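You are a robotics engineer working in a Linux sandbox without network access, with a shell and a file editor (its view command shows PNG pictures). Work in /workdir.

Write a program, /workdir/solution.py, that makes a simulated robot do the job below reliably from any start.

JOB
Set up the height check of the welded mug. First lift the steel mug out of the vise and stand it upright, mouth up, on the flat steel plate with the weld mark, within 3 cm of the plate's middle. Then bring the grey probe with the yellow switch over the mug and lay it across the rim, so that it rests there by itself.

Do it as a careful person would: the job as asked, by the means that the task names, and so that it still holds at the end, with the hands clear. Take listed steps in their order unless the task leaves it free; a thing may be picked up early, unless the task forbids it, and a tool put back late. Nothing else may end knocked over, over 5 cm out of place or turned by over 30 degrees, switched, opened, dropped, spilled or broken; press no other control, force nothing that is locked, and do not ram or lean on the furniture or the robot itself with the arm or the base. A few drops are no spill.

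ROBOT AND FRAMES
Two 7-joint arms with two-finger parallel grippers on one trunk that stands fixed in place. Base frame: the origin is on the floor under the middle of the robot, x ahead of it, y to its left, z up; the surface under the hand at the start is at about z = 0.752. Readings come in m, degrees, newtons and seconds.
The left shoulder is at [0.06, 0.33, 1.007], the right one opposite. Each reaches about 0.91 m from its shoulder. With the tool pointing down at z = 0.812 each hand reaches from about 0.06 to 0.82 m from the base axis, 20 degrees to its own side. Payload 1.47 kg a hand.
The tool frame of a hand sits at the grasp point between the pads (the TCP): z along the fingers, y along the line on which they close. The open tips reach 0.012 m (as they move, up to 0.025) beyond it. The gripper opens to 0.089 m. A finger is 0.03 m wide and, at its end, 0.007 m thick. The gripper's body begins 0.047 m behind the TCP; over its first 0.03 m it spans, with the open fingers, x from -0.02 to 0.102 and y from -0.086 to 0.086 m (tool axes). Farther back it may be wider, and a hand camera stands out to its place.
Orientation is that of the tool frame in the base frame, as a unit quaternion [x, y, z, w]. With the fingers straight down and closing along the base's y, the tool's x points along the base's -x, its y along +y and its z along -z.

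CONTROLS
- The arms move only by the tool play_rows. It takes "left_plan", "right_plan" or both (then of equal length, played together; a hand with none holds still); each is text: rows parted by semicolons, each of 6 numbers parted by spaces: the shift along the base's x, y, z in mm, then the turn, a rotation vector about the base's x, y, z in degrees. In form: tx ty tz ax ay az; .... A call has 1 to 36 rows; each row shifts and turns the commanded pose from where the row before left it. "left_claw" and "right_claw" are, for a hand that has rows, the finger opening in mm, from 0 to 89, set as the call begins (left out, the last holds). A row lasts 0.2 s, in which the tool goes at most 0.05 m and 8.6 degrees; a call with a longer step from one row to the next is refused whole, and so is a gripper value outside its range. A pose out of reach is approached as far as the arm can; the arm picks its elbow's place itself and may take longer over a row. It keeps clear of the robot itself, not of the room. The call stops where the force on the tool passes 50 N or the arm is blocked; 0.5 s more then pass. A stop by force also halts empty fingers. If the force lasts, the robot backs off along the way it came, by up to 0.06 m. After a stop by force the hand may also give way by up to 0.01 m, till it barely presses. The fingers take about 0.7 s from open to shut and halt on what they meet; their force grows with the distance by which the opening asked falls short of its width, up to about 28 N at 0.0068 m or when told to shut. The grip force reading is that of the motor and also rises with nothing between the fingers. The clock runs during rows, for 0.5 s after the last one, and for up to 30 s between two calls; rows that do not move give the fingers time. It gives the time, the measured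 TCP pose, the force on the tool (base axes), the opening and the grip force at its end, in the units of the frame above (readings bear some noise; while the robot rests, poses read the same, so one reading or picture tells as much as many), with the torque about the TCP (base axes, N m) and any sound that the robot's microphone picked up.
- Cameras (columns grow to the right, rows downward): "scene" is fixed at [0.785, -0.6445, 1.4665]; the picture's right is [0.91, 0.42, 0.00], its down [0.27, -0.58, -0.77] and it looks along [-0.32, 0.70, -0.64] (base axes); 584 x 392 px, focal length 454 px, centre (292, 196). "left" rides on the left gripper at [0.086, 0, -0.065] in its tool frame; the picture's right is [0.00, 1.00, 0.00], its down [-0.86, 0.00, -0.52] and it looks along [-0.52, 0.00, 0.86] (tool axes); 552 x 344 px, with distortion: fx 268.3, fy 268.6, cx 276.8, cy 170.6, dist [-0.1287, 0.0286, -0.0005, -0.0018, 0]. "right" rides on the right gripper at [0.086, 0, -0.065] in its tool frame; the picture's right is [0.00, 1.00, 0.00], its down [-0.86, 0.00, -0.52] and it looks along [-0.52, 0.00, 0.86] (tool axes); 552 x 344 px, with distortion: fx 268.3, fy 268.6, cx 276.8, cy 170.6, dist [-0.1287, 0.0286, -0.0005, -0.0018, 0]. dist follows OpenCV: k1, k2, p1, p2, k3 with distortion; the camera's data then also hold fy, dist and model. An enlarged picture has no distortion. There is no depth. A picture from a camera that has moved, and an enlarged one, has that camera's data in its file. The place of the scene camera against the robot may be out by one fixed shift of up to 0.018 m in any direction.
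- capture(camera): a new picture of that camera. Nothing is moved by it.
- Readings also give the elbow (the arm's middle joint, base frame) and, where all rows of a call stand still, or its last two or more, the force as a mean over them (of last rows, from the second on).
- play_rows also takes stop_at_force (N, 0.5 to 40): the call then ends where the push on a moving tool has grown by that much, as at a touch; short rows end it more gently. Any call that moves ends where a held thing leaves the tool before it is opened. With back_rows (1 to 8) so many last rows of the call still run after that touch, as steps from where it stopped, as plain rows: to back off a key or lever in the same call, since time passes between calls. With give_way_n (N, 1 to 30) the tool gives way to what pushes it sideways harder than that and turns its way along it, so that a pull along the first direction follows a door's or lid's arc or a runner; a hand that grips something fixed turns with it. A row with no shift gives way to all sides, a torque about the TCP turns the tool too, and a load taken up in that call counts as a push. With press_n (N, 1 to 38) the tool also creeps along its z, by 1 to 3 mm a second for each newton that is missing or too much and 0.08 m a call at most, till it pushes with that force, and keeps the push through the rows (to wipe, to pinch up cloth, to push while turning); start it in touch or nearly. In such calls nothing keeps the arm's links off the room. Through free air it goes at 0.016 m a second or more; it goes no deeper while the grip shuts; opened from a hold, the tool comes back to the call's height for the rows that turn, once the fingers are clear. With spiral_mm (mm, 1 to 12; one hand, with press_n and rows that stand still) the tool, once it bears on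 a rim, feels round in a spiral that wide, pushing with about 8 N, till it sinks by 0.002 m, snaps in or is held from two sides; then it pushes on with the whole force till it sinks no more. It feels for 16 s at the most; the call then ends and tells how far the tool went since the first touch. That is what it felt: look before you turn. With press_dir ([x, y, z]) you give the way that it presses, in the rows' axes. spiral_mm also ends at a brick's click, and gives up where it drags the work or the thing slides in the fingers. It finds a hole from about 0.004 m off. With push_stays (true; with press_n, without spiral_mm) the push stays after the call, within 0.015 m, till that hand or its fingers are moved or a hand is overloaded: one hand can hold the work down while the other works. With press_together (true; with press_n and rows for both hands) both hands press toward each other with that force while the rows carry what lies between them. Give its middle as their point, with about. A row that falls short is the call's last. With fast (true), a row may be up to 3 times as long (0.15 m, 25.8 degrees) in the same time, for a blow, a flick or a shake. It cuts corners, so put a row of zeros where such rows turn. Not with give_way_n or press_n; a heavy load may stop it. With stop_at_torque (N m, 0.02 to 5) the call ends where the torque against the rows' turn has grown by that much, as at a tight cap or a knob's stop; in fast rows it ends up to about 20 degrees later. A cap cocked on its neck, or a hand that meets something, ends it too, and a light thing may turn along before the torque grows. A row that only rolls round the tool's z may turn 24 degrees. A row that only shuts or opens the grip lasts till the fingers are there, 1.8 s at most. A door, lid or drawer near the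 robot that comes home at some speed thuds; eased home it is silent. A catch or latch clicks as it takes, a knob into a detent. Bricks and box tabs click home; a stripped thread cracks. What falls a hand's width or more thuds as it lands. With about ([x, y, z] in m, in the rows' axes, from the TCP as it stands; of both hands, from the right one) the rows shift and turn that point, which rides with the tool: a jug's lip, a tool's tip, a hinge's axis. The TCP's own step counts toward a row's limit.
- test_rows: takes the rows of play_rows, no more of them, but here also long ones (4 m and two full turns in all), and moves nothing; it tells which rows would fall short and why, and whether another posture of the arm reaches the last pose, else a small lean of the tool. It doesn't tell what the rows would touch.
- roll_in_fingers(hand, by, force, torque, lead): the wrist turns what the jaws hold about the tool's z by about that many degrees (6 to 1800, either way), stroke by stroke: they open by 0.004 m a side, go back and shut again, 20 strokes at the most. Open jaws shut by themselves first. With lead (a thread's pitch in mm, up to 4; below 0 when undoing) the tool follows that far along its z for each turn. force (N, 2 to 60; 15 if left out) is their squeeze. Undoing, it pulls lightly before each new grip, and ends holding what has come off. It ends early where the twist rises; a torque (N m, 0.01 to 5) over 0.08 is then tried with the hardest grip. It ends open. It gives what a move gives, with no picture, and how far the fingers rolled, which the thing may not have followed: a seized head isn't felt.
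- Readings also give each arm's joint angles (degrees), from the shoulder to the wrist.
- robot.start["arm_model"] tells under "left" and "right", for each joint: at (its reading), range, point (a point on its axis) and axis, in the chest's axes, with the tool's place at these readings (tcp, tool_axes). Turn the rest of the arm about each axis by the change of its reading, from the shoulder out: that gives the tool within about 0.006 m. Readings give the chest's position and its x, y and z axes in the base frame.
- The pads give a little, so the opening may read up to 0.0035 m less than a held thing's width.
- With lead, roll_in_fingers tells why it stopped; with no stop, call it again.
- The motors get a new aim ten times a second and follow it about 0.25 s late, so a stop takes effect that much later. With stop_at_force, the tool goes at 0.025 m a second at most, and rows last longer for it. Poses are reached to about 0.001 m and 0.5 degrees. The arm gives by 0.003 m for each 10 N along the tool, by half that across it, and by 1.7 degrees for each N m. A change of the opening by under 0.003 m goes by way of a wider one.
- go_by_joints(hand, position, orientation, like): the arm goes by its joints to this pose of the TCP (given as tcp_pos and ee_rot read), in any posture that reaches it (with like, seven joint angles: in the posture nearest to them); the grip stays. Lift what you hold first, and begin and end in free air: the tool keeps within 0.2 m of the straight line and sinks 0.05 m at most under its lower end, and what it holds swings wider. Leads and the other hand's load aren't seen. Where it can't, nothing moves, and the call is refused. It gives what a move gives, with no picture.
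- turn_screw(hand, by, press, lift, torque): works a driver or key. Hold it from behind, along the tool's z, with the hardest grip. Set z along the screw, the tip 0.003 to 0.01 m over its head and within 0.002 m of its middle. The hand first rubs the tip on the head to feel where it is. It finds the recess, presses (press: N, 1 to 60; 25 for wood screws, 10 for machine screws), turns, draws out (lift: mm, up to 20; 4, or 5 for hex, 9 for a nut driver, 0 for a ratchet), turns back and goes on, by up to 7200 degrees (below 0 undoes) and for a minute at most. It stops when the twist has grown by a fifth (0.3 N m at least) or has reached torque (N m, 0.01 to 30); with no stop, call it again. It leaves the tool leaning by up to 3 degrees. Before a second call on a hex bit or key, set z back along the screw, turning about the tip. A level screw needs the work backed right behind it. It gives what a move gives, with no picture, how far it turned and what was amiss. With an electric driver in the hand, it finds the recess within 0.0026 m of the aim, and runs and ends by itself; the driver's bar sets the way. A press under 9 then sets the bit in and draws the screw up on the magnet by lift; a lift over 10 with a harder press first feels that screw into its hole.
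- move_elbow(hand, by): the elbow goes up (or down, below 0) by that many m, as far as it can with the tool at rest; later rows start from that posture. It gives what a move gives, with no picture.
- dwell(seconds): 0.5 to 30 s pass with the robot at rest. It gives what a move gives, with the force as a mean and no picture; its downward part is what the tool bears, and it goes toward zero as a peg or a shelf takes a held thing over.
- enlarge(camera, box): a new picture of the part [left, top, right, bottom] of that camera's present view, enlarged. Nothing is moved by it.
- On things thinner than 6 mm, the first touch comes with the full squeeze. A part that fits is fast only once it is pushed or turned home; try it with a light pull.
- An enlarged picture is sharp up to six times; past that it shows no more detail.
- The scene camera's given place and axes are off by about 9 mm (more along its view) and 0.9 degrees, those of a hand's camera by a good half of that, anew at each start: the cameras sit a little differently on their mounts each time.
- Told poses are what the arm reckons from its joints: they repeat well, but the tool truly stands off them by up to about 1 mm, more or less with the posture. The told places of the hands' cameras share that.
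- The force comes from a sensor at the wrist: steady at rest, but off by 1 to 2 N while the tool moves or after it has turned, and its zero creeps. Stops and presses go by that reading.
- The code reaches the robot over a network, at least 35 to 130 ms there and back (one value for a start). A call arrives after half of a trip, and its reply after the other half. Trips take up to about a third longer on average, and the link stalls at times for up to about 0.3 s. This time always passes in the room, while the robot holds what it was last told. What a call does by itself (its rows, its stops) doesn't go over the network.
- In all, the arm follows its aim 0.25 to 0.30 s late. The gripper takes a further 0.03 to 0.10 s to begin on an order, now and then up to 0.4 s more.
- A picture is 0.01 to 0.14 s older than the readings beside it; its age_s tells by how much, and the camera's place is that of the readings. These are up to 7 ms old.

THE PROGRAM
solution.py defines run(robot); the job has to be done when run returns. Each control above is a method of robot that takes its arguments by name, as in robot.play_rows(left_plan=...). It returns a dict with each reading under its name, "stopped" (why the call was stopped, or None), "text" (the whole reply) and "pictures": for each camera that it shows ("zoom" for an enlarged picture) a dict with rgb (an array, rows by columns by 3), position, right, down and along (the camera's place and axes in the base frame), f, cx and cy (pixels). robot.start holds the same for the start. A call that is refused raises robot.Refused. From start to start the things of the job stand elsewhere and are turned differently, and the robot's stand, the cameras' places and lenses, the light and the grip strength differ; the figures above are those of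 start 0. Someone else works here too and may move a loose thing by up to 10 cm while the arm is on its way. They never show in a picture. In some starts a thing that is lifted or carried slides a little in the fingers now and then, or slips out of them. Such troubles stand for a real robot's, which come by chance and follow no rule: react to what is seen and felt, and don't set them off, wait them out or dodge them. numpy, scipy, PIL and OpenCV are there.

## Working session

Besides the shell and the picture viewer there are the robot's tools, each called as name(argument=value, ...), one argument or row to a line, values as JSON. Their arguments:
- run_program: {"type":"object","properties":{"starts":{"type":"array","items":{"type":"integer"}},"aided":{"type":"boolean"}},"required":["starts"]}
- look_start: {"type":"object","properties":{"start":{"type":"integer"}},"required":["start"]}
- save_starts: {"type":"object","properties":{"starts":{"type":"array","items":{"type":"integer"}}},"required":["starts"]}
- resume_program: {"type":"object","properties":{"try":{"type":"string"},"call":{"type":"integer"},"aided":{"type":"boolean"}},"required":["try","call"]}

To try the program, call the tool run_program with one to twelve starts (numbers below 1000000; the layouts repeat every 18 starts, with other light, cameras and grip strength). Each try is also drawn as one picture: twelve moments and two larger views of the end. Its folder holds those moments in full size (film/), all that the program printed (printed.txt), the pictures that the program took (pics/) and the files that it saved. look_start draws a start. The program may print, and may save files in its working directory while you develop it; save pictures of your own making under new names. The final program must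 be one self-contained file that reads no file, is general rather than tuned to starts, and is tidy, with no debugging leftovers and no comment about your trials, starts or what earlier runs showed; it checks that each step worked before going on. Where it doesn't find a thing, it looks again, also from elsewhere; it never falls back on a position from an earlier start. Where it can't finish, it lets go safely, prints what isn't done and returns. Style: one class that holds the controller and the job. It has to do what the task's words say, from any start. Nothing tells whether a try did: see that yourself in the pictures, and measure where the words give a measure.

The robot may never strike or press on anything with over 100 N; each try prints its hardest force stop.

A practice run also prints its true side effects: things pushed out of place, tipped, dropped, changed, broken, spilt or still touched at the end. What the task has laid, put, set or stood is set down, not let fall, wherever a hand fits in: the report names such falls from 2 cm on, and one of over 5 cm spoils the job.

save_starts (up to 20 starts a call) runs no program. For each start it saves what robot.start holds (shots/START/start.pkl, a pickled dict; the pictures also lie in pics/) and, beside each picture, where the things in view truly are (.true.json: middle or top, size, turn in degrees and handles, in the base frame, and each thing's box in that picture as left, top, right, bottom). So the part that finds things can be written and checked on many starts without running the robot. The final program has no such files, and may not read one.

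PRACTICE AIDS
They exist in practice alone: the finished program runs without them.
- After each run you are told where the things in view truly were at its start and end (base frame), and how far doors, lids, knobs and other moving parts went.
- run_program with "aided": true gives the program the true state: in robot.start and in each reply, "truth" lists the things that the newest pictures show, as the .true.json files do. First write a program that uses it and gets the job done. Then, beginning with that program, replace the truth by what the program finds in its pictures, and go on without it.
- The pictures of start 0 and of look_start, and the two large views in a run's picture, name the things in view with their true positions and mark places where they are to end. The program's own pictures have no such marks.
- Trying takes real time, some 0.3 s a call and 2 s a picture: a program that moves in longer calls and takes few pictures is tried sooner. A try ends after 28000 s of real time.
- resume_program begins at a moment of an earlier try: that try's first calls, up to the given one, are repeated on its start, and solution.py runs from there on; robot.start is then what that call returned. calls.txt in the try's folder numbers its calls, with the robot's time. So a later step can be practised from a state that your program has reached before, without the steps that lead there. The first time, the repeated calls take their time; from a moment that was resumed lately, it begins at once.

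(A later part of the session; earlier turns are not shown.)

```bash
cd /workdir && sed -n 1,460p solution.py
```

```text
"""Stand the steel mug on the weld test plate and lay the height probe across its rim.

Things are found by matching their outlines in several pictures at once, after the cameras have
been trued on the hole grid of the table. Poses are 4 x 4 matrices in the base frame; lengths are
in metres and angles in degrees.
"""
import contextlib
import functools
import itertools
from types import SimpleNamespace

import cv2
import numpy as np
from scipy.spatial import KDTree
from scipy.spatial.transform import Rotation

X, Y, Z = np.eye(3)
NONE = np.zeros(3)
HANDS = {"left": 1, "right": -1}
CARRIED = ("probe", "mug")

TABLE = 0.752
HOLE_PITCH = 0.05
PLATE = np.array([0.140, 0.100, 0.012])     # frame: middle, x along the weld
PROBE = np.array([0.135, 0.040, 0.030])     # frame: middle of the body, x to the nose, z to the display
MUG_RADIUS, MUG_HEIGHT = 0.035, 0.110       # frame: middle of the body, z to the mouth, x to the handle
HANDLE_REACH, HANDLE_WIDTH = 0.074, 0.015
MUG_MIDDLE = 0.006                          # of the whole mug, from its axis toward the handle
PROBE_BALANCE = 0.008                       # from the middle of its body toward the nose
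TIPPED_ROLL = 38                            # from level; less than that at which it balances on an edge
PLATE_TOP = TABLE + PLATE[2]
RIM = PLATE_TOP + MUG_HEIGHT
VISE_TOP = TABLE + 0.092
VISE_AXIS = TABLE + 0.0845                  # height of the mug's axis in the vise
VISE_OVERHANG = 0.020                       # of the mug's mouth, before the jaws

CLUTTER_TOP = TABLE + 0.105                 # what else stands on the table is lower than this
SAFE_HEIGHT = TABLE + 0.280                 # for moves by joints
APPROACH = 0.08
FULLY_OPEN = 0.089
PLATE_TOLERANCE, RIM_TOLERANCE = 0.020, 0.016
ROUNDS, PATIENCE = 28, 9                    # steps in all; times that one setback may come
LEAST_POINTS = {"plate": 16, "probe": 35, "mug": 18, "pendant": 30}    # for a fit in a new place

EDGE_BINS = 12                              # channels of a feature map: edge directions, then these
YELLOW, SLATE, NOT_SLATE, VISIBLE = range(EDGE_BINS, EDGE_BINS + 4)
COLOUR_CHANCE = {YELLOW: 35, SLATE: 35, NOT_SLATE: 80}
BORDER = 16                                 # pixels by which a drawn outline may be slid over a map


def unit(v):
    v = np.asarray(v)
    return v / (np.linalg.norm(v, axis=-1, keepdims=True) + 1e-9)


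def shift(offset):
    pose = np.eye(4)
    pose[:3, 3] = offset
    return pose


def turn(axis, degrees):
    return nudge(np.r_[NONE, np.radians(degrees) * unit(axis)])


def nudge(steps):
    """Poses from rows of a shift and a rotation vector in radians."""
    steps = np.asarray(steps, float)
    poses = np.zeros(steps.shape[:-1] + (4, 4))
    poses[..., :3, :3] = Rotation.from_rotvec(steps[..., 3:]).as_matrix()
    poses[..., :3, 3] = steps[..., :3]
    poses[..., 3, 3] = 1
    return poses


def frame(origin, z, x):
    """The pose with this z axis whose x axis is nearest to x."""
    pose, z = shift(origin), unit(z)
    y = unit(np.cross(z, x))
    pose[:3, :3] = np.column_stack([np.cross(y, z), y, z])
    return pose


def place(pose, points):
    return points @ pose[:3, :3].T + pose[:3, 3]


def between(a, b):
    """The shift and the rotation vector (degrees), in base axes, that lead from pose a to pose b."""
    return b[:3, 3] - a[:3, 3], Rotation.from_matrix(b[:3, :3] @ a[:3, :3].T).as_rotvec(degrees=True)


def apart(a, b):
    """The distance and the angle between two poses."""
    return tuple(np.linalg.norm(part) for part in between(a, b))


def beside(a, b):
    """The level distance between two poses."""
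    return np.linalg.norm(a[:2, 3] - b[:2, 3])


def blend(a, b, shifted, turned):
    """Pose a, shifted and turned by these shares of the way to pose b."""
    offset, rotation = between(a, b)
    return shift(a[:3, 3] + shifted * offset) @ nudge(np.r_[NONE, turned * np.radians(rotation)]) @ shift(-a[:3, 3]) @ a


def squared(pose, direction):
    """The pose turned about its origin so that the nearest of its axes lies along the direction."""
    along = direction @ pose[:3, :3]
    axis = np.eye(3)[np.abs(along).argmax()]
    return pose @ nudge(np.r_[NONE, np.cross(axis * np.sign(along), along)])


def glide(poses, pace, swing):
    """The path through the poses, in steps of at most this length and angle."""
    path = [poses[0]]
    for a, b in zip(poses, poses[1:]):
        distance, angle = apart(a, b)
        count = int(max(distance / pace, angle / swing)) + 1
        path += [blend(a, b, k / count, k / count) for k in range(1, count + 1)]
    return path


def headings(pose, step, low=0, high=360):
    """The pose turned about the vertical through its origin."""
    origin = shift(pose[:3, 3])
    return [origin @ turn(Z, angle) @ np.linalg.inv(origin) @ pose for angle in range(low, high, step)]


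def pinhole(fx, fy, centre):
    return np.array([[fx, 0, centre[0]], [0, fy, centre[1]], [0, 0, 1]])


def lattice(*axes):
    return np.array(list(itertools.product(*axes)), float)


def block(low, high):
    """Points spread through a box."""
    return lattice(*np.linspace(low, high, 3).T)


def ball(centre, radius):
    return centre + radius * unit(block([-1] * 3, [1] * 3))


def ring(count, first=0.0, last=360.0):
    """Pairs of the outward and the forward direction along an arc about z."""
    angles = np.radians(first + (np.arange(count) + 0.5) * (last - first) / count)
    return [(X * np.cos(a) + Y * np.sin(a), Y * np.cos(a) - X * np.sin(a)) for a in angles]


def mark(point, along=X, faces=NONE, backs=NONE, swell=0.0, weight=1.0, channel=-1, margin=0.0):
    """One sample of an outline, in sight where the normal `faces` is turned to the eye (less
    `margin`) and `backs` away from it. On a round surface it lies `swell` beside its point."""
    return np.r_[point, along, faces, backs, swell, weight, channel, margin].astype(np.float32)


def stroke(a, b, **kind):
    count = max(2, round(np.linalg.norm(b - a) / 0.01))
    return [mark(a + (b - a) * (i + 0.5) / count, unit(b - a), **kind) for i in range(count)]


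def rectangle(middle, half_x, half_y, **kind):
    corners = [middle + [sx * half_x, sy * half_y, 0] for sx, sy in ((1, 1), (-1, 1), (-1, -1), (1, -1))]
    return [m for i in range(4) for m in stroke(corners[i - 1], corners[i], **kind)]


def plate_outline():
    half = PLATE / 2
    marks = rectangle(half[2] * Z, half[0], half[1])
    for side, along in ((X, Y), (-X, Y), (Y, X), (-Y, X)):
        foot = (side - Z) * half
        marks += stroke(foot - along * half, foot + along * half, faces=side, margin=-0.3, weight=0.4)
    return np.array(marks + stroke(half[2] * Z - 0.045 * X, half[2] * Z + 0.045 * X, weight=0.6))


def probe_outline():
    rounding = 0.004
    core = PROBE / 2 - rounding
    top = PROBE[2] / 2
    marks = []
    for faces, backs in itertools.permutations((X, -X, Y, -Y, Z, -Z), 2):
        if faces @ backs == 0:
            middle, along = (faces + backs) * core, np.cross(faces, backs)
            ends = middle - along * core, middle + along * core
            marks += stroke(*ends, faces=faces, backs=backs, swell=rounding)
            marks += stroke(*ends, faces=faces, backs=backs, swell=0.001, channel=SLATE, weight=0.8)[1::2]
            marks += stroke(*ends, faces=faces, backs=backs, swell=0.012, channel=NOT_SLATE, weight=1.6)[1::3]
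    marks += rectangle(np.array([0.0245, 0, top]), 0.034, 0.0115, faces=Z, margin=-0.15, weight=1.5)
    marks += [mark([-0.048, 0, top + 0.005] + 0.007 * out, faces=Z, margin=0.5, channel=YELLOW, weight=3.0)
              for out, _ in ring(6)]
    marks += [mark((faces + x * X) * PROBE / 2, faces=faces, margin=-0.2, channel=SLATE, weight=2.0)
              for faces in (-Z, Y, -Y) for x in (-0.85, -0.7, 0.7, 0.85)]
    nose, tip = PROBE[0] / 2 * X, (PROBE[0] / 2 + 0.016) * X
    for ends in ((nose, tip), (tip, nose)):
        marks += stroke(*ends, faces=X, margin=0.6, swell=0.009, weight=2.0)
    marks += [mark(tip + 0.009 * out[[2, 0, 1]], along[[2, 0, 1]], faces=out[[2, 0, 1]]) for out, along in ring(10)]
    return np.array(marks)


def pendant_outline():
    """The teach pendant, which is only kept clear of. Frame: on the table under its display, y to its stop button."""
    face = 0.058 * Z
    marks = rectangle(face, 0.064, 0.042, weight=1.5) + rectangle(face - 0.112 * Y, 0.064, 0.062)
    for side in (1, -1):
        marks += stroke(face + [side * 0.080, -0.050, 0], face + [side * 0.080, 0.080, 0])
    marks += [mark([0.056, 0.064, 0.069] + 0.014 * out, faces=out, channel=YELLOW, weight=3.0) for out, _ in ring(6)]
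    return np.array(marks)


def mug_outline(handle):
    half, rounding = MUG_HEIGHT / 2, 0.004
    marks = []
    for out, along in ring(24):
        rim = (MUG_RADIUS - 0.0005) * out + half * Z
        marks += [mark(rim, along, faces=Z, weight=1.5), mark(rim, along, faces=out, backs=Z, weight=1.5)]
        foot = (MUG_RADIUS - rounding) * out - (half - rounding) * Z
        marks += [mark(foot, along, faces=out, backs=-Z, swell=rounding),
                  mark(foot, -along, faces=-Z, backs=out, swell=rounding)]
    for end in (1, -1):
        marks += stroke(-end * (half - rounding) * Z, end * (half - rounding) * Z, swell=MUG_RADIUS, weight=0.8)
    if handle:
        bow = 0.0265
        for side, (out, along) in itertools.product((1, -1), ring(9, -105, 105)):
            point = [HANDLE_REACH - bow + bow * out[0], side * HANDLE_WIDTH / 2, 0.002 + bow * out[1]]
            marks.append(mark(point, along[[0, 2, 1]], faces=X, margin=0.6, weight=0.7))
    return np.array(marks)


OUTLINES = {"plate": plate_outline(), "probe": probe_outline(), "pendant": pendant_outline(),
            "mug": mug_outline(handle=True), "cup": mug_outline(handle=False)}
SOLIDS = {
    "plate": [block(-PLATE / 2, PLATE / 2)],
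    "probe": [block(-PROBE / 2, PROBE / 2), block([-0.060, -0.012, 0.015], [-0.032, 0.012, 0.030]),
              block([0.067, -0.008, -0.008], [0.084, 0.008, 0.008])],
    "mug": [np.array([MUG_RADIUS * out + z * MUG_HEIGHT * Z for out, _ in ring(16) for z in (-0.5, 0, 0.5)]),
            block([MUG_RADIUS, -HANDLE_WIDTH / 2, -0.024], [HANDLE_REACH, HANDLE_WIDTH / 2, 0.028])],
    "vise": [block([TABLE - VISE_AXIS, low, -0.055], [top, high, MUG_HEIGHT / 2 - VISE_OVERHANG])
             for low, high, top in ((-0.28, -0.036, VISE_TOP - VISE_AXIS), (0.036, 0.06, VISE_TOP - VISE_AXIS),
                                    (-0.06, 0.06, -MUG_RADIUS))],
    "pendant": [block([-0.082, -0.055, 0], [0.088, 0.085, 0.067]), block([-0.066, -0.176, 0], [0.066, -0.055, 0.062]),
                block([0.036, 0.044, 0.067], [0.076, 0.084, 0.095]),
                block([-0.070, 0.054, 0.067], [-0.044, 0.080, 0.085])]}

TWINS = {"mug": [turn(X, end) for end in (0, 180)],     # turns after which a thing looks much the same
         "probe": [turn(Z, end) @ turn(X, roll) for end in (0, 180) for roll in (0, 90, 180, 270)]}


def spacing(points, solids):
    """The least distance of the points from the box about a solid; either may be a stack."""
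    low, high = solids.min(axis=-2, keepdims=True), solids.max(axis=-2, keepdims=True)
    return np.linalg.norm(points - np.clip(points, low, high), axis=-1).min(axis=-1)


@functools.cache
def hand_solids(gap):
    """Point sets in the tool frame: two fingertips, two knuckles, two links, body, camera, wrist."""
    tip = fingertip(gap)
    parts = [([-0.015, 0, -0.015], [0.015, 0.008, tip]), ([-0.015, 0, -0.047], [0.015, 0.020, tip - 0.030]),
             ([-0.020, -gap / 2, -0.090], [0.020, 0.040, -0.047])]
    solids = [(block(low, high) + gap / 2 * Y) * [1, side, 1] for low, high in parts for side in (1, -1)]
    return np.array(solids + [block([-0.038, -0.050, -0.160], [0.038, 0.050, -0.075]),
                              block([0.065, -0.025, -0.110], [0.102, 0.025, -0.047]),
                              block([-0.045, -0.045, -0.290], [0.045, 0.045, -0.160])])


def fingertip(gap):
    """How far the tips reach beyond the TCP at this opening."""
    return 0.025 - 0.013 * (gap / FULLY_OPEN) ** 3


def finger_reach(gap, lean):
    """How far the leading corner of the tips is beyond the TCP, along a line at this angle to the tool."""
    return fingertip(gap) * np.cos(np.radians(lean)) + 0.015 * np.sin(np.radians(lean))


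def lowest(name, pose):
    """The height of the lowest point of a thing's body."""
    return place(pose, SOLIDS[name][0])[:, 2].min()


def sunk(name, pose):
    """How deep a thing would be in the table at this pose; the mug's handle doesn't count."""
    solids = SOLIDS[name][:1 if name == "mug" else None]
    return max(0, TABLE - place(pose, np.concatenate(solids))[:, 2].min())


def resting(name, pose, height=TABLE):
    """The pose, raised or lowered until the thing touches this height."""
    return shift((height - lowest(name, pose)) * Z) @ pose


def usual_rests(name):
    """The poses in which a thing lies flat, wherever on the table that may be."""
    if name == "plate":
        return [headings(resting(name, np.eye(4)), 10, high=180)]
    if name == "pendant":
        return [headings(resting(name, np.eye(4)), 6)]
    if name == "probe":
        turns = [turn(X, roll) for roll in (0, 90, -90)] + [turn(Y, 9) @ turn(X, 180)]
        return [headings(resting(name, pose, TABLE + 0.002), 10) for pose in turns]
    return [headings(frame(VISE_AXIS * Z, -X, Z), 10, -80, 90), [resting(name, np.eye(4), TABLE + 0.006)],
            headings(resting(name, frame(NONE, X, Z), TABLE + 0.003), 10)]


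def odd_rests(name):
    """The poses in which a fallen thing may lean on something or lie on the vise."""
    if name == "probe":
        level = [turn(X, roll) for roll in (0, 90, 180, -90)]
        turns = [turn(Y, pitch) @ pose for pose in level for pitch in (0, 15, -15, 35, -35, 65, -65)]
    else:
        turns = [turn(Y, pitch) for pitch in range(-165, -10, 15)]
        level = [frame(NONE, -X, Z)]
    leaning = [resting(name, pose) for pose in turns]
    raised = [resting(name, pose, height) for pose in level for height in (VISE_AXIS - MUG_RADIUS, VISE_TOP)]
    return [[turned for pose in poses for turned in headings(pose, 15)] for poses in (leaning, raised)]


def levelled(name, pose):
    """The pose made exactly level on the surface that the thing rests on, or None if it doesn't."""
    if name == "mug" and abs(pose[2, 2]) < 0.7:
        pose = frame(pose[:3, 3], pose[:3, 2], Z)
    askew = np.ptp(SOLIDS[name][0], axis=0) * (pose - squared(pose, Z))[2, :3]
    if np.abs(askew).max() > 0.009 or (name == "probe" and pose[2, 2] < -0.7):
        return None
    pose = squared(pose, Z)
    surfaces = [TABLE, PLATE_TOP, VISE_AXIS - MUG_RADIUS, VISE_TOP, RIM] if name in CARRIED else [TABLE]
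    height = min(surfaces, key=lambda height: abs(height - lowest(name, pose)))
    return resting(name, pose, height) if abs(height - lowest(name, pose)) < 0.006 else None


class HeightCheck:
    """The controller and the job."""

    def __init__(self, robot):
        self.robot = robot
        self.troubles = (RuntimeError, ValueError, robot.Refused)
        self.state = dict(robot.start)
        self.chain = {hand: self.read_chain(hand) for hand in HANDS}
        self.command = {hand: self.tool(hand) for hand in HANDS}
        self.mounts = {camera: np.zeros(6) for camera in (*HANDS, "scene")}
        self.grid = None
        self.grid_views = []
        self.scene_registered = False
        self.bare = None                    # holes seen, where the table is bare
        self.first_views = {camera: self.make_view(camera, robot.start["pictures"][camera]) for camera in self.mounts}
        self.lens_on_tool = {hand: np.linalg.inv(self.tool(hand)) @ self.first_views[hand].told for hand in HANDS}
        self.known = {}                     # where each thing was last seen
        self.vise = None                    # frame: the mug's first place, z to its mouth, x up
        self.mug_touched = False
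        self.load = None                    # what a hand holds
        self.set_down = set()               # things that a hand has put where they are
        self.fallen = set()                 # things that have slipped, and may lie askew
        self.setbacks = []
        self.random = np.random.default_rng(0)

    # ------------------------------------------------------------------ readings

    def call(self, control, **arguments):
        reply = getattr(self.robot, control)(**arguments)
        self.state.update(reply)
        return reply

    def tool(self, hand):
        pose = shift(self.state[hand + "_tcp_pos"])
        pose[:3, :3] = Rotation.from_quat(self.state[hand + "_ee_rot"]).as_matrix()
        return pose

    def gap(self, hand):
        return self.state[hand + "_finger_gap"]

    def joints(self, hand):
        return np.radians(self.state[hand + "_joint angles"])

    def read_chain(self, hand):
        model = self.state["arm_model"][hand]
        axes = np.array(self.state["chest axes"])
        chest = frame(self.state["chest position"], axes[2], axes[0])
        low, high = np.radians(model["range"]).T
        return SimpleNamespace(
            at=np.radians(model["at"]), low=low, high=high, points=place(chest, np.array(model["point"])),
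            axes=unit(model["axis"]) @ chest[:3, :3].T,
            tool=chest @ frame(model["tcp"], model["tool_axes"][2], model["tool_axes"][0]))

    def forward(self, hand, joints):
        """The tool's pose, and a point on each joint's axis and its direction."""
        chain = self.chain[hand]
        links = nudge(np.c_[np.zeros((7, 3)), chain.axes * (joints - chain.at)[:, None]])
        links[:, :3, 3] = chain.points - np.einsum("nij,nj->ni", links[:, :3, :3], chain.points)
        links = np.array(list(itertools.accumulate(links, np.matmul)))
        points = np.einsum("nij,nj->ni", links[:, :3, :3], chain.points) + links[:, :3, 3]
        return links[-1] @ chain.tool, points, np.einsum("nij,nj->ni", links[:, :3, :3], chain.axes)

    # ------------------------------------------------------------------ cameras

    def make_view(self, camera, picture):
        """A picture without distortion, with the robot's own parts masked out."""
        rgb, f = np.ascontiguousarray(picture["rgb"]), picture["f"]
        centre = np.array([picture["cx"], picture["cy"]]) - 0.5
        free = np.ones(rgb.shape[:2], np.uint8)
        if np.any(picture.get("dist", 0)):
            border = np.array([44, 24])
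            lens = pinhole(f, picture.get("fy", f), centre)
            centre = centre + border
            size = tuple(int(n) for n in rgb.shape[1::-1] + 2 * border)
            warp = cv2.initUndistortRectifyMap(lens, np.array(picture["dist"], float), None, pinhole(f, f, centre),
                                               size, cv2.CV_32FC1)
            rgb = cv2.remap(rgb, *warp, cv2.INTER_CUBIC, borderMode=cv2.BORDER_REPLICATE)
            free = cv2.remap(free, *warp, cv2.INTER_NEAREST)
        view = SimpleNamespace(camera=camera, rgb=rgb, f=f, centre=centre, free=free, features={}, evidence={},
                               told=frame(picture["position"], picture["along"], picture["right"]))
        for hand in HANDS:
            solids = [place(self.tool(hand), solid) for solid in hand_solids(self.gap(hand))]
            if hand == camera:
                solids = solids[:4]
            else:
                points = self.forward(hand, self.joints(hand))[1][[1, 3, 4, 6]]
                solids += [np.r_[ball(a, 0.06), ball(b, 0.06)] for a, b in zip(points, points[1:])]
            self.mask(view, solids)
        return view

    def mask(self, view, solids):
        for solid in solids:
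            pixels, depth = self.project(view, solid)
            if (depth > 0.01).sum() > 2:
                hull = cv2.convexHull(np.clip(pixels[depth > 0.01], -9000, 9000).astype(np.int32))
                cv2.fillConvexPoly(view.free, hull, 0)
                cv2.polylines(view.free, [hull], True, 0, 7)

    def screened(self, view, name, pose):
        """The view with those known things masked out that stand between the camera and a thing at this pose."""
        view = SimpleNamespace(**{**vars(view), "free": view.free.copy(), "evidence": {}})
        for where, solids in self.obstacles(name, None):
            eye, spot = place(np.linalg.inv(where), np.array([self.eye(view)[:3, 3], pose[:3, 3]]))
            for solid in solids:
                nearest = np.clip(spot, solid.min(axis=0), solid.max(axis=0))
                if (eye - nearest) @ (spot - nearest) < 0:
                    self.mask(view, [place(where, solid)])
        return view

    def eye(self, view):
        return view.told @ nudge(self.mounts[view.camera])

    def project(self, view, points):
        eye = self.eye(view)
        local = (points - eye[:3, 3]) @ eye[:3, :3]
        return view.centre + view.f * local[..., :2] / np.maximum(local[..., 2:], 1e-3), local[..., 2]

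    def find_holes(self, view):
        """The rays, in the camera's frame, to the small spots on the table that may be its holes."""
        eye, step, size = self.eye(view), 0.002, (600, 1000)
        plane = np.linalg.inv(eye)[:3] @ [[step, 0, 0], [0, step, -1], [0, 0, TABLE], [0, 0, 1]]
        warp = pinhole(view.f, view.f, view.centre) @ plane
        grey = cv2.GaussianBlur(cv2.cvtColor(view.rgb, cv2.COLOR_RGB2GRAY), (0, 0), 0.5)
        top = cv2.warpPerspective(grey, warp, size, flags=cv2.INTER_LINEAR | cv2.WARP_INVERSE_MAP)
        free = cv2.warpPerspective(view.free, warp, size, flags=cv2.INTER_NEAREST | cv2.WARP_INVERSE_MAP)
        ground = cv2.medianBlur(top, 9).astype(np.float32)
```

```bash
cd /workdir && sed -n 460,880p solution.py
```

```text
        ground = cv2.medianBlur(top, 9).astype(np.float32)
        spots = cv2.GaussianBlur(np.sqrt(np.maximum(np.abs(top - ground) / (ground + 15) - 0.03, 0)), (0, 0), 1.6)
        around = cv2.circle(np.zeros((17, 17), np.uint8), (8, 8), 7, 1, 2)
        peaks = (spots == cv2.dilate(spots, np.ones((9, 9)))) & (spots > 1.8 * cv2.dilate(spots, around))
        peaks &= (spots > 0.08) & (cv2.erode(free, np.ones((13, 13))) > 0)
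        near = (np.argwhere(peaks[2:-2, 2:-2])[:, None] + lattice(range(5), range(5))).astype(int)
        weights = spots[near[..., 0], near[..., 1], None] ** 2
        middles = (near * weights).sum(axis=1) / weights.sum(axis=1)
        rays = unit(np.c_[middles[:, ::-1], np.ones(len(middles))] @ plane.T)
        return rays[(rays[:, 2] > 0) & (rays @ eye[2, :3] < -0.5)]

    @staticmethod
    def on_table(eye, rays):
        rays = rays @ eye[:3, :3].T
        return (eye[:3, 3] + rays * ((TABLE - eye[2, 3]) / rays[:, 2:]))[:, :2]

    @staticmethod
    def grid_phase(spots, angle):
        """The mean phase of spots on a hole grid turned by angle (radians), for its two axes."""
        axes = np.array([[np.cos(angle), -np.sin(angle)], [np.sin(angle), np.cos(angle)]])
        return np.exp(2j * np.pi * spots @ axes / HOLE_PITCH), axes

    def true_cameras(self, views):
        """Estimate how each camera sits on its mount, so that all holes seen so far lie on one grid."""
        for view in views:
            view = SimpleNamespace(camera=view.camera, told=view.told, f=view.f, holes=self.find_holes(view))
            if len(view.holes) < 15:
                continue
            spots = self.on_table(self.eye(view), view.holes)
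            spots = spots[np.argsort(np.linalg.norm(spots - np.median(spots, axis=0), axis=1))[:40]]
            if self.grid is None and view.camera != "scene":
                angle = max(np.radians(np.arange(0, 90, 0.5)),
                            key=lambda a: np.abs(self.grid_phase(spots, a)[0].mean(axis=0)).min())
                phase = self.grid_phase(spots, angle)[0].mean(axis=0)
                if np.abs(phase).min() > 0.5:
                    self.grid = np.r_[np.angle(phase), angle]
            if self.grid is None:
                continue
            if view.camera == "scene" and not self.mounts["scene"].any():
                phase, axes = self.grid_phase(spots, self.grid[2])
                off = np.angle(phase.mean(axis=0) * np.exp(-1j * self.grid[:2])) * HOLE_PITCH / (2 * np.pi)
                self.mounts["scene"][:3] = -view.told[:2, :3].T @ axes @ off
            self.grid_views.append(view)
        if self.grid_views:
            self.fit_grid()

    def fit_grid(self):
        cameras = list(self.mounts)
        spread = np.r_[[9.0] * 3, np.ravel([[0.02] * 3 + [0.02] * 3 if camera == "scene"
                                            else [0.004] * 3 + [0.007] * 3 for camera in cameras])]

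        def misses(values):
            mounts, rows = dict(zip(cameras, nudge(values[3:].reshape(-1, 6)))), []
            for view in self.grid_views:
                eye = view.told @ mounts[view.camera]
                spots = self.on_table(eye, view.holes)
                off = np.angle(self.grid_phase(spots, values[2])[0] * np.exp(-1j * values[:2]))
                far = np.linalg.norm(spots - eye[:2, 3], axis=1, keepdims=True) ** 2 / (eye[2, 3] - TABLE)
                rows.append(off * HOLE_PITCH / (2 * np.pi) / (0.001 + (far + eye[2, 3] - TABLE) / view.f))
            return np.concatenate(rows)

        values = np.r_[self.grid, np.ravel([self.mounts[camera] for camera in cameras])]
        for tolerance in (4, 4, 3, 2, 2, 1, 1, 0.7, 0.7):
            now = misses(values)
            slopes = np.array([(misses(values + 1e-7 * e) - now).ravel() * 1e7 for e in np.eye(len(values))]).T
            weights = np.repeat(1 / (1 + (now ** 2).sum(axis=1) / tolerance ** 2) ** 2, 2)
            pull = np.r_[NONE, values[3:]] / spread ** 2
            values -= np.linalg.solve(slopes.T * weights @ slopes + np.diag(spread ** -2),
                                      slopes.T @ (weights * now.ravel()) + pull)
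        self.grid = values[:3]
        self.mounts = dict(zip(cameras, values[3:].reshape(-1, 6)))
        spots = np.concatenate([self.on_table(self.eye(view), view.holes) for view in self.grid_views])
        self.bare = KDTree(spots[np.linalg.norm(misses(values), axis=1) < 1])

    def register_scene(self, view):
        """The grid places the scene camera only up to whole pitches; the things found settle that."""
        steps = lattice(range(-2, 3), range(-2, 3), [0]) * HOLE_PITCH @ turn(Z, np.degrees(self.grid[2]))[:3, :3].T
        fits = sum(self.score(name, nudge(np.c_[steps, 0 * steps]) @ pose, [view], 0.006)[:, 0]
                   for name, pose in self.known.items())
        self.mounts["scene"][:3] -= steps[np.argmax(fits)] @ view.told[:3, :3]
        self.scene_registered = True

    def look(self, camera, point=None, radius=0.17):
        """A new view: the whole picture, or enlarged about the point. None where that is out of sight."""
        if point is not None:
            first = self.robot.start["pictures"][camera]
            told = self.first_views[camera].told if camera == "scene" else self.tool(camera) @ self.lens_on_tool[camera]
            local = place(np.linalg.inv(told), point)
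            size = np.array(first["rgb"].shape[1::-1])
            middle = [first["cx"], first["cy"]] + first["f"] * local[:2] / max(local[2], 1e-3)
            half = size / size[1] * first["f"] * radius / np.linalg.norm(local)
            if np.any(np.abs(middle - size / 2) > size / 2 + 0.3 * half):
                return None
            if half[1] < 0.4 * size[1]:
                middle = np.clip(middle, half, size - half)
                box = np.r_[middle - half, middle + half].astype(int).tolist()
                return self.make_view(camera, self.call("enlarge", camera=camera, box=box)["pictures"]["zoom"])
        view = self.make_view(camera, self.call("capture", camera=camera)["pictures"][camera])
        self.true_cameras([view])
        return view

    def look_at(self, point=None):
        cameras = ("scene", *HANDS) if self.scene_registered else HANDS
        return [view for view in (self.look(camera, point) for camera in cameras) if view]

    # ------------------------------------------------------------------ matching outlines

    @staticmethod
    def features(view, shrink):
        """For each pixel, the strength of straight edges of each direction, how yellow and how slate grey it is."""
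        rgb = cv2.resize(view.rgb, None, fx=1 / shrink, fy=1 / shrink, interpolation=cv2.INTER_AREA)
        red, green, blue = cv2.split(cv2.GaussianBlur(rgb.astype(np.float32), (0, 0), 0.6))
        yellow = (np.minimum(red, green) - blue - np.abs(red - 1.25 * green)) / (red + green + blue + 30)
        cool = cv2.GaussianBlur((blue - red) / (blue + red + 20), (0, 0), 1.2)
        usual = np.median(cool[np.abs(green - 130) <= max(90, np.abs(green - 130).min())])
        slate = np.interp(cool - usual, [0.015, 0.045, 0.16, 0.22], [0, 1, 1, 0]) * np.clip((200 - green) / 40, 0, 1)
        light = np.log(red + green + blue + 60)
        dx, dy = cv2.Scharr(light, -1, 1, 0) / 32, cv2.Scharr(light, -1, 0, 1) / 32
        square = dx * dx + dy * dy + 1e-10
        ys, xs = np.mgrid[-5:6, -5:6]
        layers = []
        for angle in np.arange(EDGE_BINS, dtype=np.float32) * np.pi / EDGE_BINS:
            cos, sin = np.cos(angle), np.sin(angle)
            edge = dy * cos - dx * sin
            edge *= np.square(edge * edge / square)
            line = np.exp(-((xs * cos + ys * sin) / 3.0) ** 2 / 2 - ((ys * cos - xs * sin) / 0.5) ** 2 / 2)
            layers.append(cv2.filter2D(edge / (np.abs(edge) + 0.04), -1, line / line.sum()))
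        layers += [np.clip((yellow - 0.06) / 0.1, 0, 1), slate, 1 - slate]
        return [cv2.convertScaleAbs(layer, alpha=100) for layer in layers]

    def evidence(self, view, shrink, reach):
        """For each channel and pixel, in hundredths, how much speaks for or against a mark within reach."""
        if shrink not in view.features:
            view.features[shrink] = self.features(view, shrink)
        if (shrink, reach) not in view.evidence:
            free = cv2.resize(view.free, view.features[shrink][0].shape[::-1], interpolation=cv2.INTER_NEAREST)
            layers = []
            for channel, layer in enumerate(view.features[shrink]):
                layer = grown = layer * free
                for step in range(1, reach + 1):
                    grown = cv2.dilate(grown, cv2.getStructuringElement(step % 2, (3, 3)))
                    layer = np.maximum(layer, cv2.convertScaleAbs(grown, alpha=1 - (step / (reach + 1.5)) ** 2))
                chance = COLOUR_CHANCE.get(channel)
                if chance is None:
                    chance = cv2.convertScaleAbs(cv2.blur(layer, (25, 25)), alpha=0.6, beta=15)
                layers.append((layer - chance) * free)
            layers = np.array(layers + [100 * free]).view(np.int8)
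            view.evidence[shrink, reach] = np.pad(layers, ((0, 0), (2 * BORDER,) * 2, (2 * BORDER,) * 2))
        return view.evidence[shrink, reach]

    def score(self, outline, poses, views, slack, offsets=NONE[None], channel=None):
        """How well the outline fits all views, give or take slack, for each pose moved by each offset."""
        total = np.zeros((len(poses), len(offsets)), np.float32)
        for view in views:
            eye = self.eye(view)
            local = (np.linalg.inv(eye) @ poses).astype(np.float32)
            before = np.nonzero(local[:, 2, 3] > 0.04)[0]
            if not len(before):
                continue
            pixel = np.median(local[before, 2, 3]) / view.f
            shrink = 2 ** int(np.clip(np.log2(slack / 3 / pixel) + 0.5, 0, 3))
            evidence = self.evidence(view, shrink, min(4, int(slack / (pixel * shrink) + 0.3)))
            size, scale = np.array(evidence.shape[:0:-1])[:, None], np.float32(view.f / shrink)
            centre = ((view.centre[:, None] + 0.5) / shrink + 2 * BORDER).astype(np.float32)
            for part in np.array_split(before, len(before) // 400 + 1):
                spots, channels, weights = self.draw(outline, local[part])
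                pixels = (spots * scale + centre).clip(BORDER, size - BORDER - 1).astype(np.intp)
                index = ((channel or channels) * size[1] + pixels[:, 1]) * size[0] + pixels[:, 0]
                origin = local[part, :3, 3:]
                moved = origin + (offsets @ eye[:3, :3]).T
                steps = np.rint((moved[:, :2] / moved[:, 2:] - origin[:, :2] / origin[:, 2:]) * scale)
                steps = steps.clip(-BORDER, BORDER).astype(np.intp)
                found = evidence.take(index[:, None] + (steps[:, 1] * size[0] + steps[:, 0])[..., None])
                total[part] += (found.astype(np.float32) @ weights[..., None])[..., 0] / 100
        return total

    @staticmethod
    def draw(outline, poses):
        """The marks of an outline in poses before a camera of unit focal length: places, channels, weights."""
        marks = OUTLINES[outline].T
        swell, weight, fixed, margin = marks[12:]
        axes, origin = poses[:, :3, :3], poses[:, :3, 3:]
        spots, along = axes @ marks[:3] + origin, axes @ marks[3:6]
        lens = -(origin.transpose(0, 2, 1) @ axes)[:, 0]
        facing, backing = (lens @ normal - (marks[:3] * normal).sum(axis=0) for normal in (marks[6:9], marks[9:12]))
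        outward = np.cross(spots, along, axis=1)
        distance, aside = (np.sqrt(np.einsum("nim,nim->nm", v, v)) for v in (spots, outward))
        shown = (facing + margin * distance >= 0) & (backing <= 0) & (aside > 1.2 * swell)
        spots += outward * (swell / np.sqrt(np.maximum(aside ** 2 - swell ** 2, 1e-6)))[:, None]
        spots = spots[:, :2] / np.maximum(spots[:, 2:], 0.01)
        along = along[:, :2] - spots * along[:, 2:]
        bins = np.arctan2(along[:, 1], along[:, 0]) * (EDGE_BINS / np.pi) + (EDGE_BINS + 0.5)
        channels = np.where(fixed < 0, bins.astype(np.int8) % EDGE_BINS, fixed.astype(np.int8))
        return spots, channels, weight * shown * np.where(fixed < 0, aside / distance, 1)

    def polish(self, outline, pose, views, spread, slacks=(0.006, 0.003, 0.0012), axes=None):
        """The best fit near pose. spread: how far it may be off, along (m) and about (degrees) the axes."""
        axes = shift(pose[:3, 3]) if axes is None else axes
        spread = np.r_[spread[:3], np.radians(spread[3:])]
        rest = np.linalg.inv(axes) @ pose
        mean, scatter = np.zeros(6), np.eye(6)
        for slack in slacks:
            least = np.minimum(1, slack * np.array([1, 1, 1, 18, 18, 18]) / (spread + 1e-9))
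            for round_ in range(5):
                scatter += np.diag(least ** 2) * 0.3 ** (round_ + 0.5)
                tries = self.random.multivariate_normal(mean, scatter, 150)
                fits = self.score(outline, axes @ nudge(tries * spread) @ rest, views, slack)[:, 0]
                best = tries[np.argsort(0.3 * (tries ** 2).sum(axis=1) - fits)[:15]]
                mean, scatter = best.mean(axis=0), np.cov(best.T)
        pose = axes @ nudge(mean * spread) @ rest
        points, sighted = (float(self.score(outline, pose[None], views, slacks[-1], channel=c)[0, 0])
                           for c in (None, VISIBLE))
        return SimpleNamespace(pose=pose, points=points, sighted=sighted, quality=points / (sighted + 10))

    def search(self, outline, rests, views, places, keep=6):
        """The best separate fits of the outline in the poses `rests`, moved about the given places."""
        offsets = lattice(*[np.arange(-2, 3) * 0.008] * 2, [0])
        poses = np.array([shift(np.r_[spot, 0]) for spot in places]).reshape(-1, 1, 4, 4) @ np.array(rests)
        poses = poses.reshape(-1, 4, 4)
        fits = self.score(outline, poses, views, 0.006, offsets)
        poses[:, :3, 3] += offsets[fits.argmax(axis=1)]
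        fits, found = fits.max(axis=1), []
        while len(found) < keep and fits.max(initial=0) > 0:
            best = poses[fits.argmax()].copy()
            found.append(best)
            alike = np.einsum("nij,ij->n", poses[:, :3, :3], best[:3, :3]) > 2.7
            fits[alike & (np.linalg.norm(poses[:, :3, 3] - best[:3, 3], axis=1) < 0.025)] = 0
        return found

    # ------------------------------------------------------------------ finding things

    def fits(self, name, rests, views, places=None, keep=1):
        """Fits from the best of each group of poses at these places. One that sinks into the table counts less."""
        outline = "cup" if name == "mug" else name
        poses = rests if places is None else [pose for group in rests
                                              for pose in self.search(outline, group, views, places, keep)]
        spread = [0.006, 0.006, 0.005, 4, 4, 5] if name in CARRIED else [0.006, 0.006, 0.002, 0, 0, 5]
        fits = [self.polish(outline, pose, views, spread) for pose in poses]
        for fit in fits:
            fit.points -= 1000 * max(0, sunk(name, fit.pose) - 0.004)
        return fits

    def places(self, near=None, reach=None):
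        """Spots on the table, all that the arms may reach or those about a pose."""
        spots = lattice(np.arange(0.16, 1.0, 0.04), np.arange(-1.0, 1.0, 0.04))
        spots = spots[(np.linalg.norm(spots, axis=1) < 1.05) & (self.bare.query(spots)[0] < 0.13)]
        return spots if near is None else spots[np.linalg.norm(spots - near[:2, 3], axis=1) < reach]

    def find(self, name, views, near, reach=0.14):
        """The best fit of a thing in close views of the place where it is expected, or None."""
        views = [self.screened(view, name, near) for view in views]
        expected = self.fits(name, [near], views)[0]
        fits = [expected] + self.fits(name, usual_rests(name), views, self.places(near, reach), 2)
        if name in CARRIED and max(fit.quality for fit in fits) < (0.26 if name in self.fallen else 0.12):
            fits += self.fits(name, odd_rests(name), views, self.places(near, reach), 4)
        if name in self.fallen:
            fits += self.fits(name, max(fits, key=lambda fit: fit.points).pose @ TWINS[name], views)
        trusted = expected if near is self.known.get(name) and name not in self.fallen else None
        fit = max(fits, key=lambda fit: fit.points * (1.25 if fit is trusted else 1))
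        points, quality = (10, 0.12) if fit is trusted else (LEAST_POINTS[name], 0.15)
        if fit.points < points or fit.quality < quality:
            return None
        level = levelled(name, fit.pose)
        if level is not None:
            fit.pose = self.polish("cup" if name == "mug" else name, level, views, [0.003, 0.003, 0, 0, 0, 2]).pose
        fit.pose = shift(sunk(name, fit.pose) * Z) @ fit.pose
        if name == "mug":
            spins = np.array([fit.pose @ turn(Z, angle) for angle in range(0, 360, 4)])
            spins = spins[spins[:, 2, 3] + HANDLE_REACH * spins[:, 2, 0] > TABLE]
            fit.pose = spins[self.score("mug", spins, views, 0.003)[:, 0].argmax()]
        return fit

    def seek(self, name, views, near=None):
        """Search whole pictures for a thing, and look closely at the likeliest places."""
        guesses = self.fits(name, usual_rests(name), views, self.places(near, 0.4), 3)
        tried, found = [], []
        for guess in sorted(guesses, key=lambda fit: -fit.points):
            if len(tried) < 3 and all(beside(guess.pose, pose) > 0.06 for pose in tried):
                tried.append(guess.pose)
                fit = self.find(name, self.look_at(guess.pose[:3, 3]), guess.pose, 0.08)
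                found += [fit] if fit else []
                if fit and fit.quality > 0.22:
                    break
        return max(found, key=lambda fit: fit.quality, default=None)

    def locate(self, name, views):
        """Bring what is known of a thing up to date. Where it has moved, look until two looks agree."""
        for _ in range(6):
            last = self.known[name]
            fit = self.find(name, views, last) or self.seek(name, self.look_at(), last)
            self.expect(fit, f"the {name} is not where it was")
            self.known[name] = fit.pose
            if beside(last, fit.pose) < 0.005:
                return
            views = self.look_at(fit.pose[:3, 3])
        raise RuntimeError(f"the {name} doesn't stay in one place")

    def vantages(self):
        """Take the hands' cameras from one place to the next; after a setback, first just above where they are."""
        if self.setbacks:
            for hand in HANDS:
                self.rise(hand)
            yield
        for aims in ((0.0, 0.0), (0.45, -0.45), (0.25, 0.25), (-0.25, -0.25)):
            for hand, aim in zip(HANDS, aims):
                self.watch(hand, [[0.6, aim, TABLE]])
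            yield

    def survey(self):
        """Check on the things that are known and seek the others, from new places till all are found."""
        views = [] if self.setbacks else [self.first_views[hand] for hand in HANDS]
        missing = ["plate", "probe", "mug", "pendant"]
        for _ in self.vantages():
            views = self.look_at() + views[:2]
            for name in missing.copy() if self.bare else []:
                last = self.known.get(name)
                fit = last is not None and self.find(name, self.look_at(last[:3, 3]), last)
                fit = fit or self.seek(name, views, last)
                if fit:
                    self.known[name] = fit.pose
                    missing.remove(name)
                if fit and not self.scene_registered:
                    views.append(self.look("scene"))
                    self.register_scene(views[-1])
            for view in views:
                view.features.clear()
                view.evidence.clear()
            if missing in ([], ["pendant"]):
                return
        self.known = {name: pose for name, pose in self.known.items() if name not in missing}
        raise RuntimeError(f"the {missing[0]} is not in sight")

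    # ------------------------------------------------------------------ arms

    @staticmethod
    def expect(condition, trouble):
        if not condition:
            raise RuntimeError(trouble)

    def inverse(self, hand, pose, joints):
        """The joint angles near these that reach the pose with the forearm above the clutter, or None."""
        chain = self.chain[hand]
        for _ in range(40):
            tool, points, axes = self.forward(hand, joints)
            offset, rotation = between(tool, pose)
            miss = np.r_[offset, 0.3 * np.radians(rotation)]
            if np.linalg.norm(miss) < 0.001:
                bent = np.linalg.norm(points[5] - points[1]) < (0.643 if self.load else 0.633)
                return joints if bent and points[3:6, 2].min() > CLUTTER_TOP + 0.05 else None
            slopes = np.r_[np.cross(axes, tool[:3, 3] - points).T, 0.3 * axes.T]
            step = slopes.T @ np.linalg.solve(slopes @ slopes.T + 2e-4 * np.eye(6), miss)
            joints = np.clip(joints + step * min(1, 0.3 / np.abs(step).max()), chain.low + 0.1, chain.high - 0.1)
        return None

    def follow(self, hand, poses, joints):
        """The joint angles after going through the poses, or None where the arm can't do so with ease."""
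        for pose in glide(poses, 0.06, 12)[1:]:
            before, joints = joints, self.inverse(hand, pose, joints)
            if joints is None or np.abs(joints - before).max() > 0.7 or self.slack(hand, joints) < 0.12:
                return None
        return joints

    def slack(self, hand, joints):
        return min((joints - self.chain[hand].low).min(), (self.chain[hand].high - joints).min())

    def postures(self, hand, pose):
        """Elbow-up postures that reach the pose, those farthest from the joints' stops first."""
        chain = self.chain[hand]
        x, y, _ = pose[:3, 3] - 0.25 * pose[:3, 2] - chain.points[0]
        swing = np.arctan2(y, x) * chain.axes[0, 2]
        seeds = [np.r_[swing, np.radians([-10, 0, 70, 0, 70, roll])] for roll in (0, 125, -125)]
        found = [joints for joints in (self.inverse(hand, pose, seed) for seed in seeds) if joints is not None]
        return sorted(found, key=lambda joints: np.abs(joints[[2, 4]]).sum() - 2 * min(self.slack(hand, joints), 0.6))

    def move(self, hand, *poses, pace=0.03, **options):
        """Go straight from pose to pose. False where the hand was stopped or fell short."""
        path = glide([self.command[hand], *poses], pace, 6)
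        for first in range(0, len(path) - 1, 36):
            part = path[first:first + 37]
            rows = [np.r_[1000 * offset, rotation] for offset, rotation in map(between, part, part[1:])]
            options[hand + "_plan"] = ";".join(" ".join(f"{value:.3f}" for value in row) for row in rows)
            stopped = self.call("play_rows", **options)["stopped"]
            distance, angle = apart(self.tool(hand), part[-1])
            if stopped or distance > 0.006 or angle > 3:
                self.command[hand] = self.tool(hand)
                return False
            self.command[hand] = part[-1]
        return True

    def fingers(self, hand, gap):
        self.call("play_rows", **{hand + "_plan": "0 0 0 0 0 0", hand + "_claw": round(1000 * gap, 1)})

    def above(self, hand, pose, joints, draws=(0, 0.05, 0.10, 0.15, 0.20)):
        """A pose at the safe height that is a straight move from this one, and its joint angles."""
        if pose[2, 3] > SAFE_HEIGHT - 0.005:
            return pose, joints
        inward = unit((self.chain[hand].points[0] - pose[:3, 3]) * [1, 1, 0])
        for draw in draws:
            high = shift((SAFE_HEIGHT - pose[2, 3]) * Z + draw * inward) @ pose
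            reached = self.follow(hand, [pose, high], joints)
            if reached is not None:
                break
        return high, joints if reached is None else reached

    def rise(self, hand):
        """Go up to the safe height; where that falls short, draw in toward the shoulder on the way."""
        if self.tool(hand)[2, 3] < SAFE_HEIGHT - 0.005:
            if not self.move(hand, self.above(hand, self.command[hand], self.joints(hand))[0]):
                self.move(hand, self.above(hand, self.command[hand], self.joints(hand), [0.15])[0])
            self.expect(self.tool(hand)[2, 3] > SAFE_HEIGHT - 0.05, f"the {hand} hand can't rise")

    def travel(self, hand, pose, joints):
        """Take an empty hand to a pose and posture, by way of the safe height."""
        self.rise(hand)
        high, like = self.above(hand, pose, joints)
        self.call("go_by_joints", hand=hand, position=high[:3, 3].tolist(), like=np.degrees(like).tolist(),
                  orientation=Rotation.from_matrix(high[:3, :3]).as_quat().tolist())
        self.command[hand] = self.tool(hand)
        self.expect(high is pose or self.move(hand, pose), f"the {hand} hand didn't get to its place")

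    def watch(self, hand, points):
```

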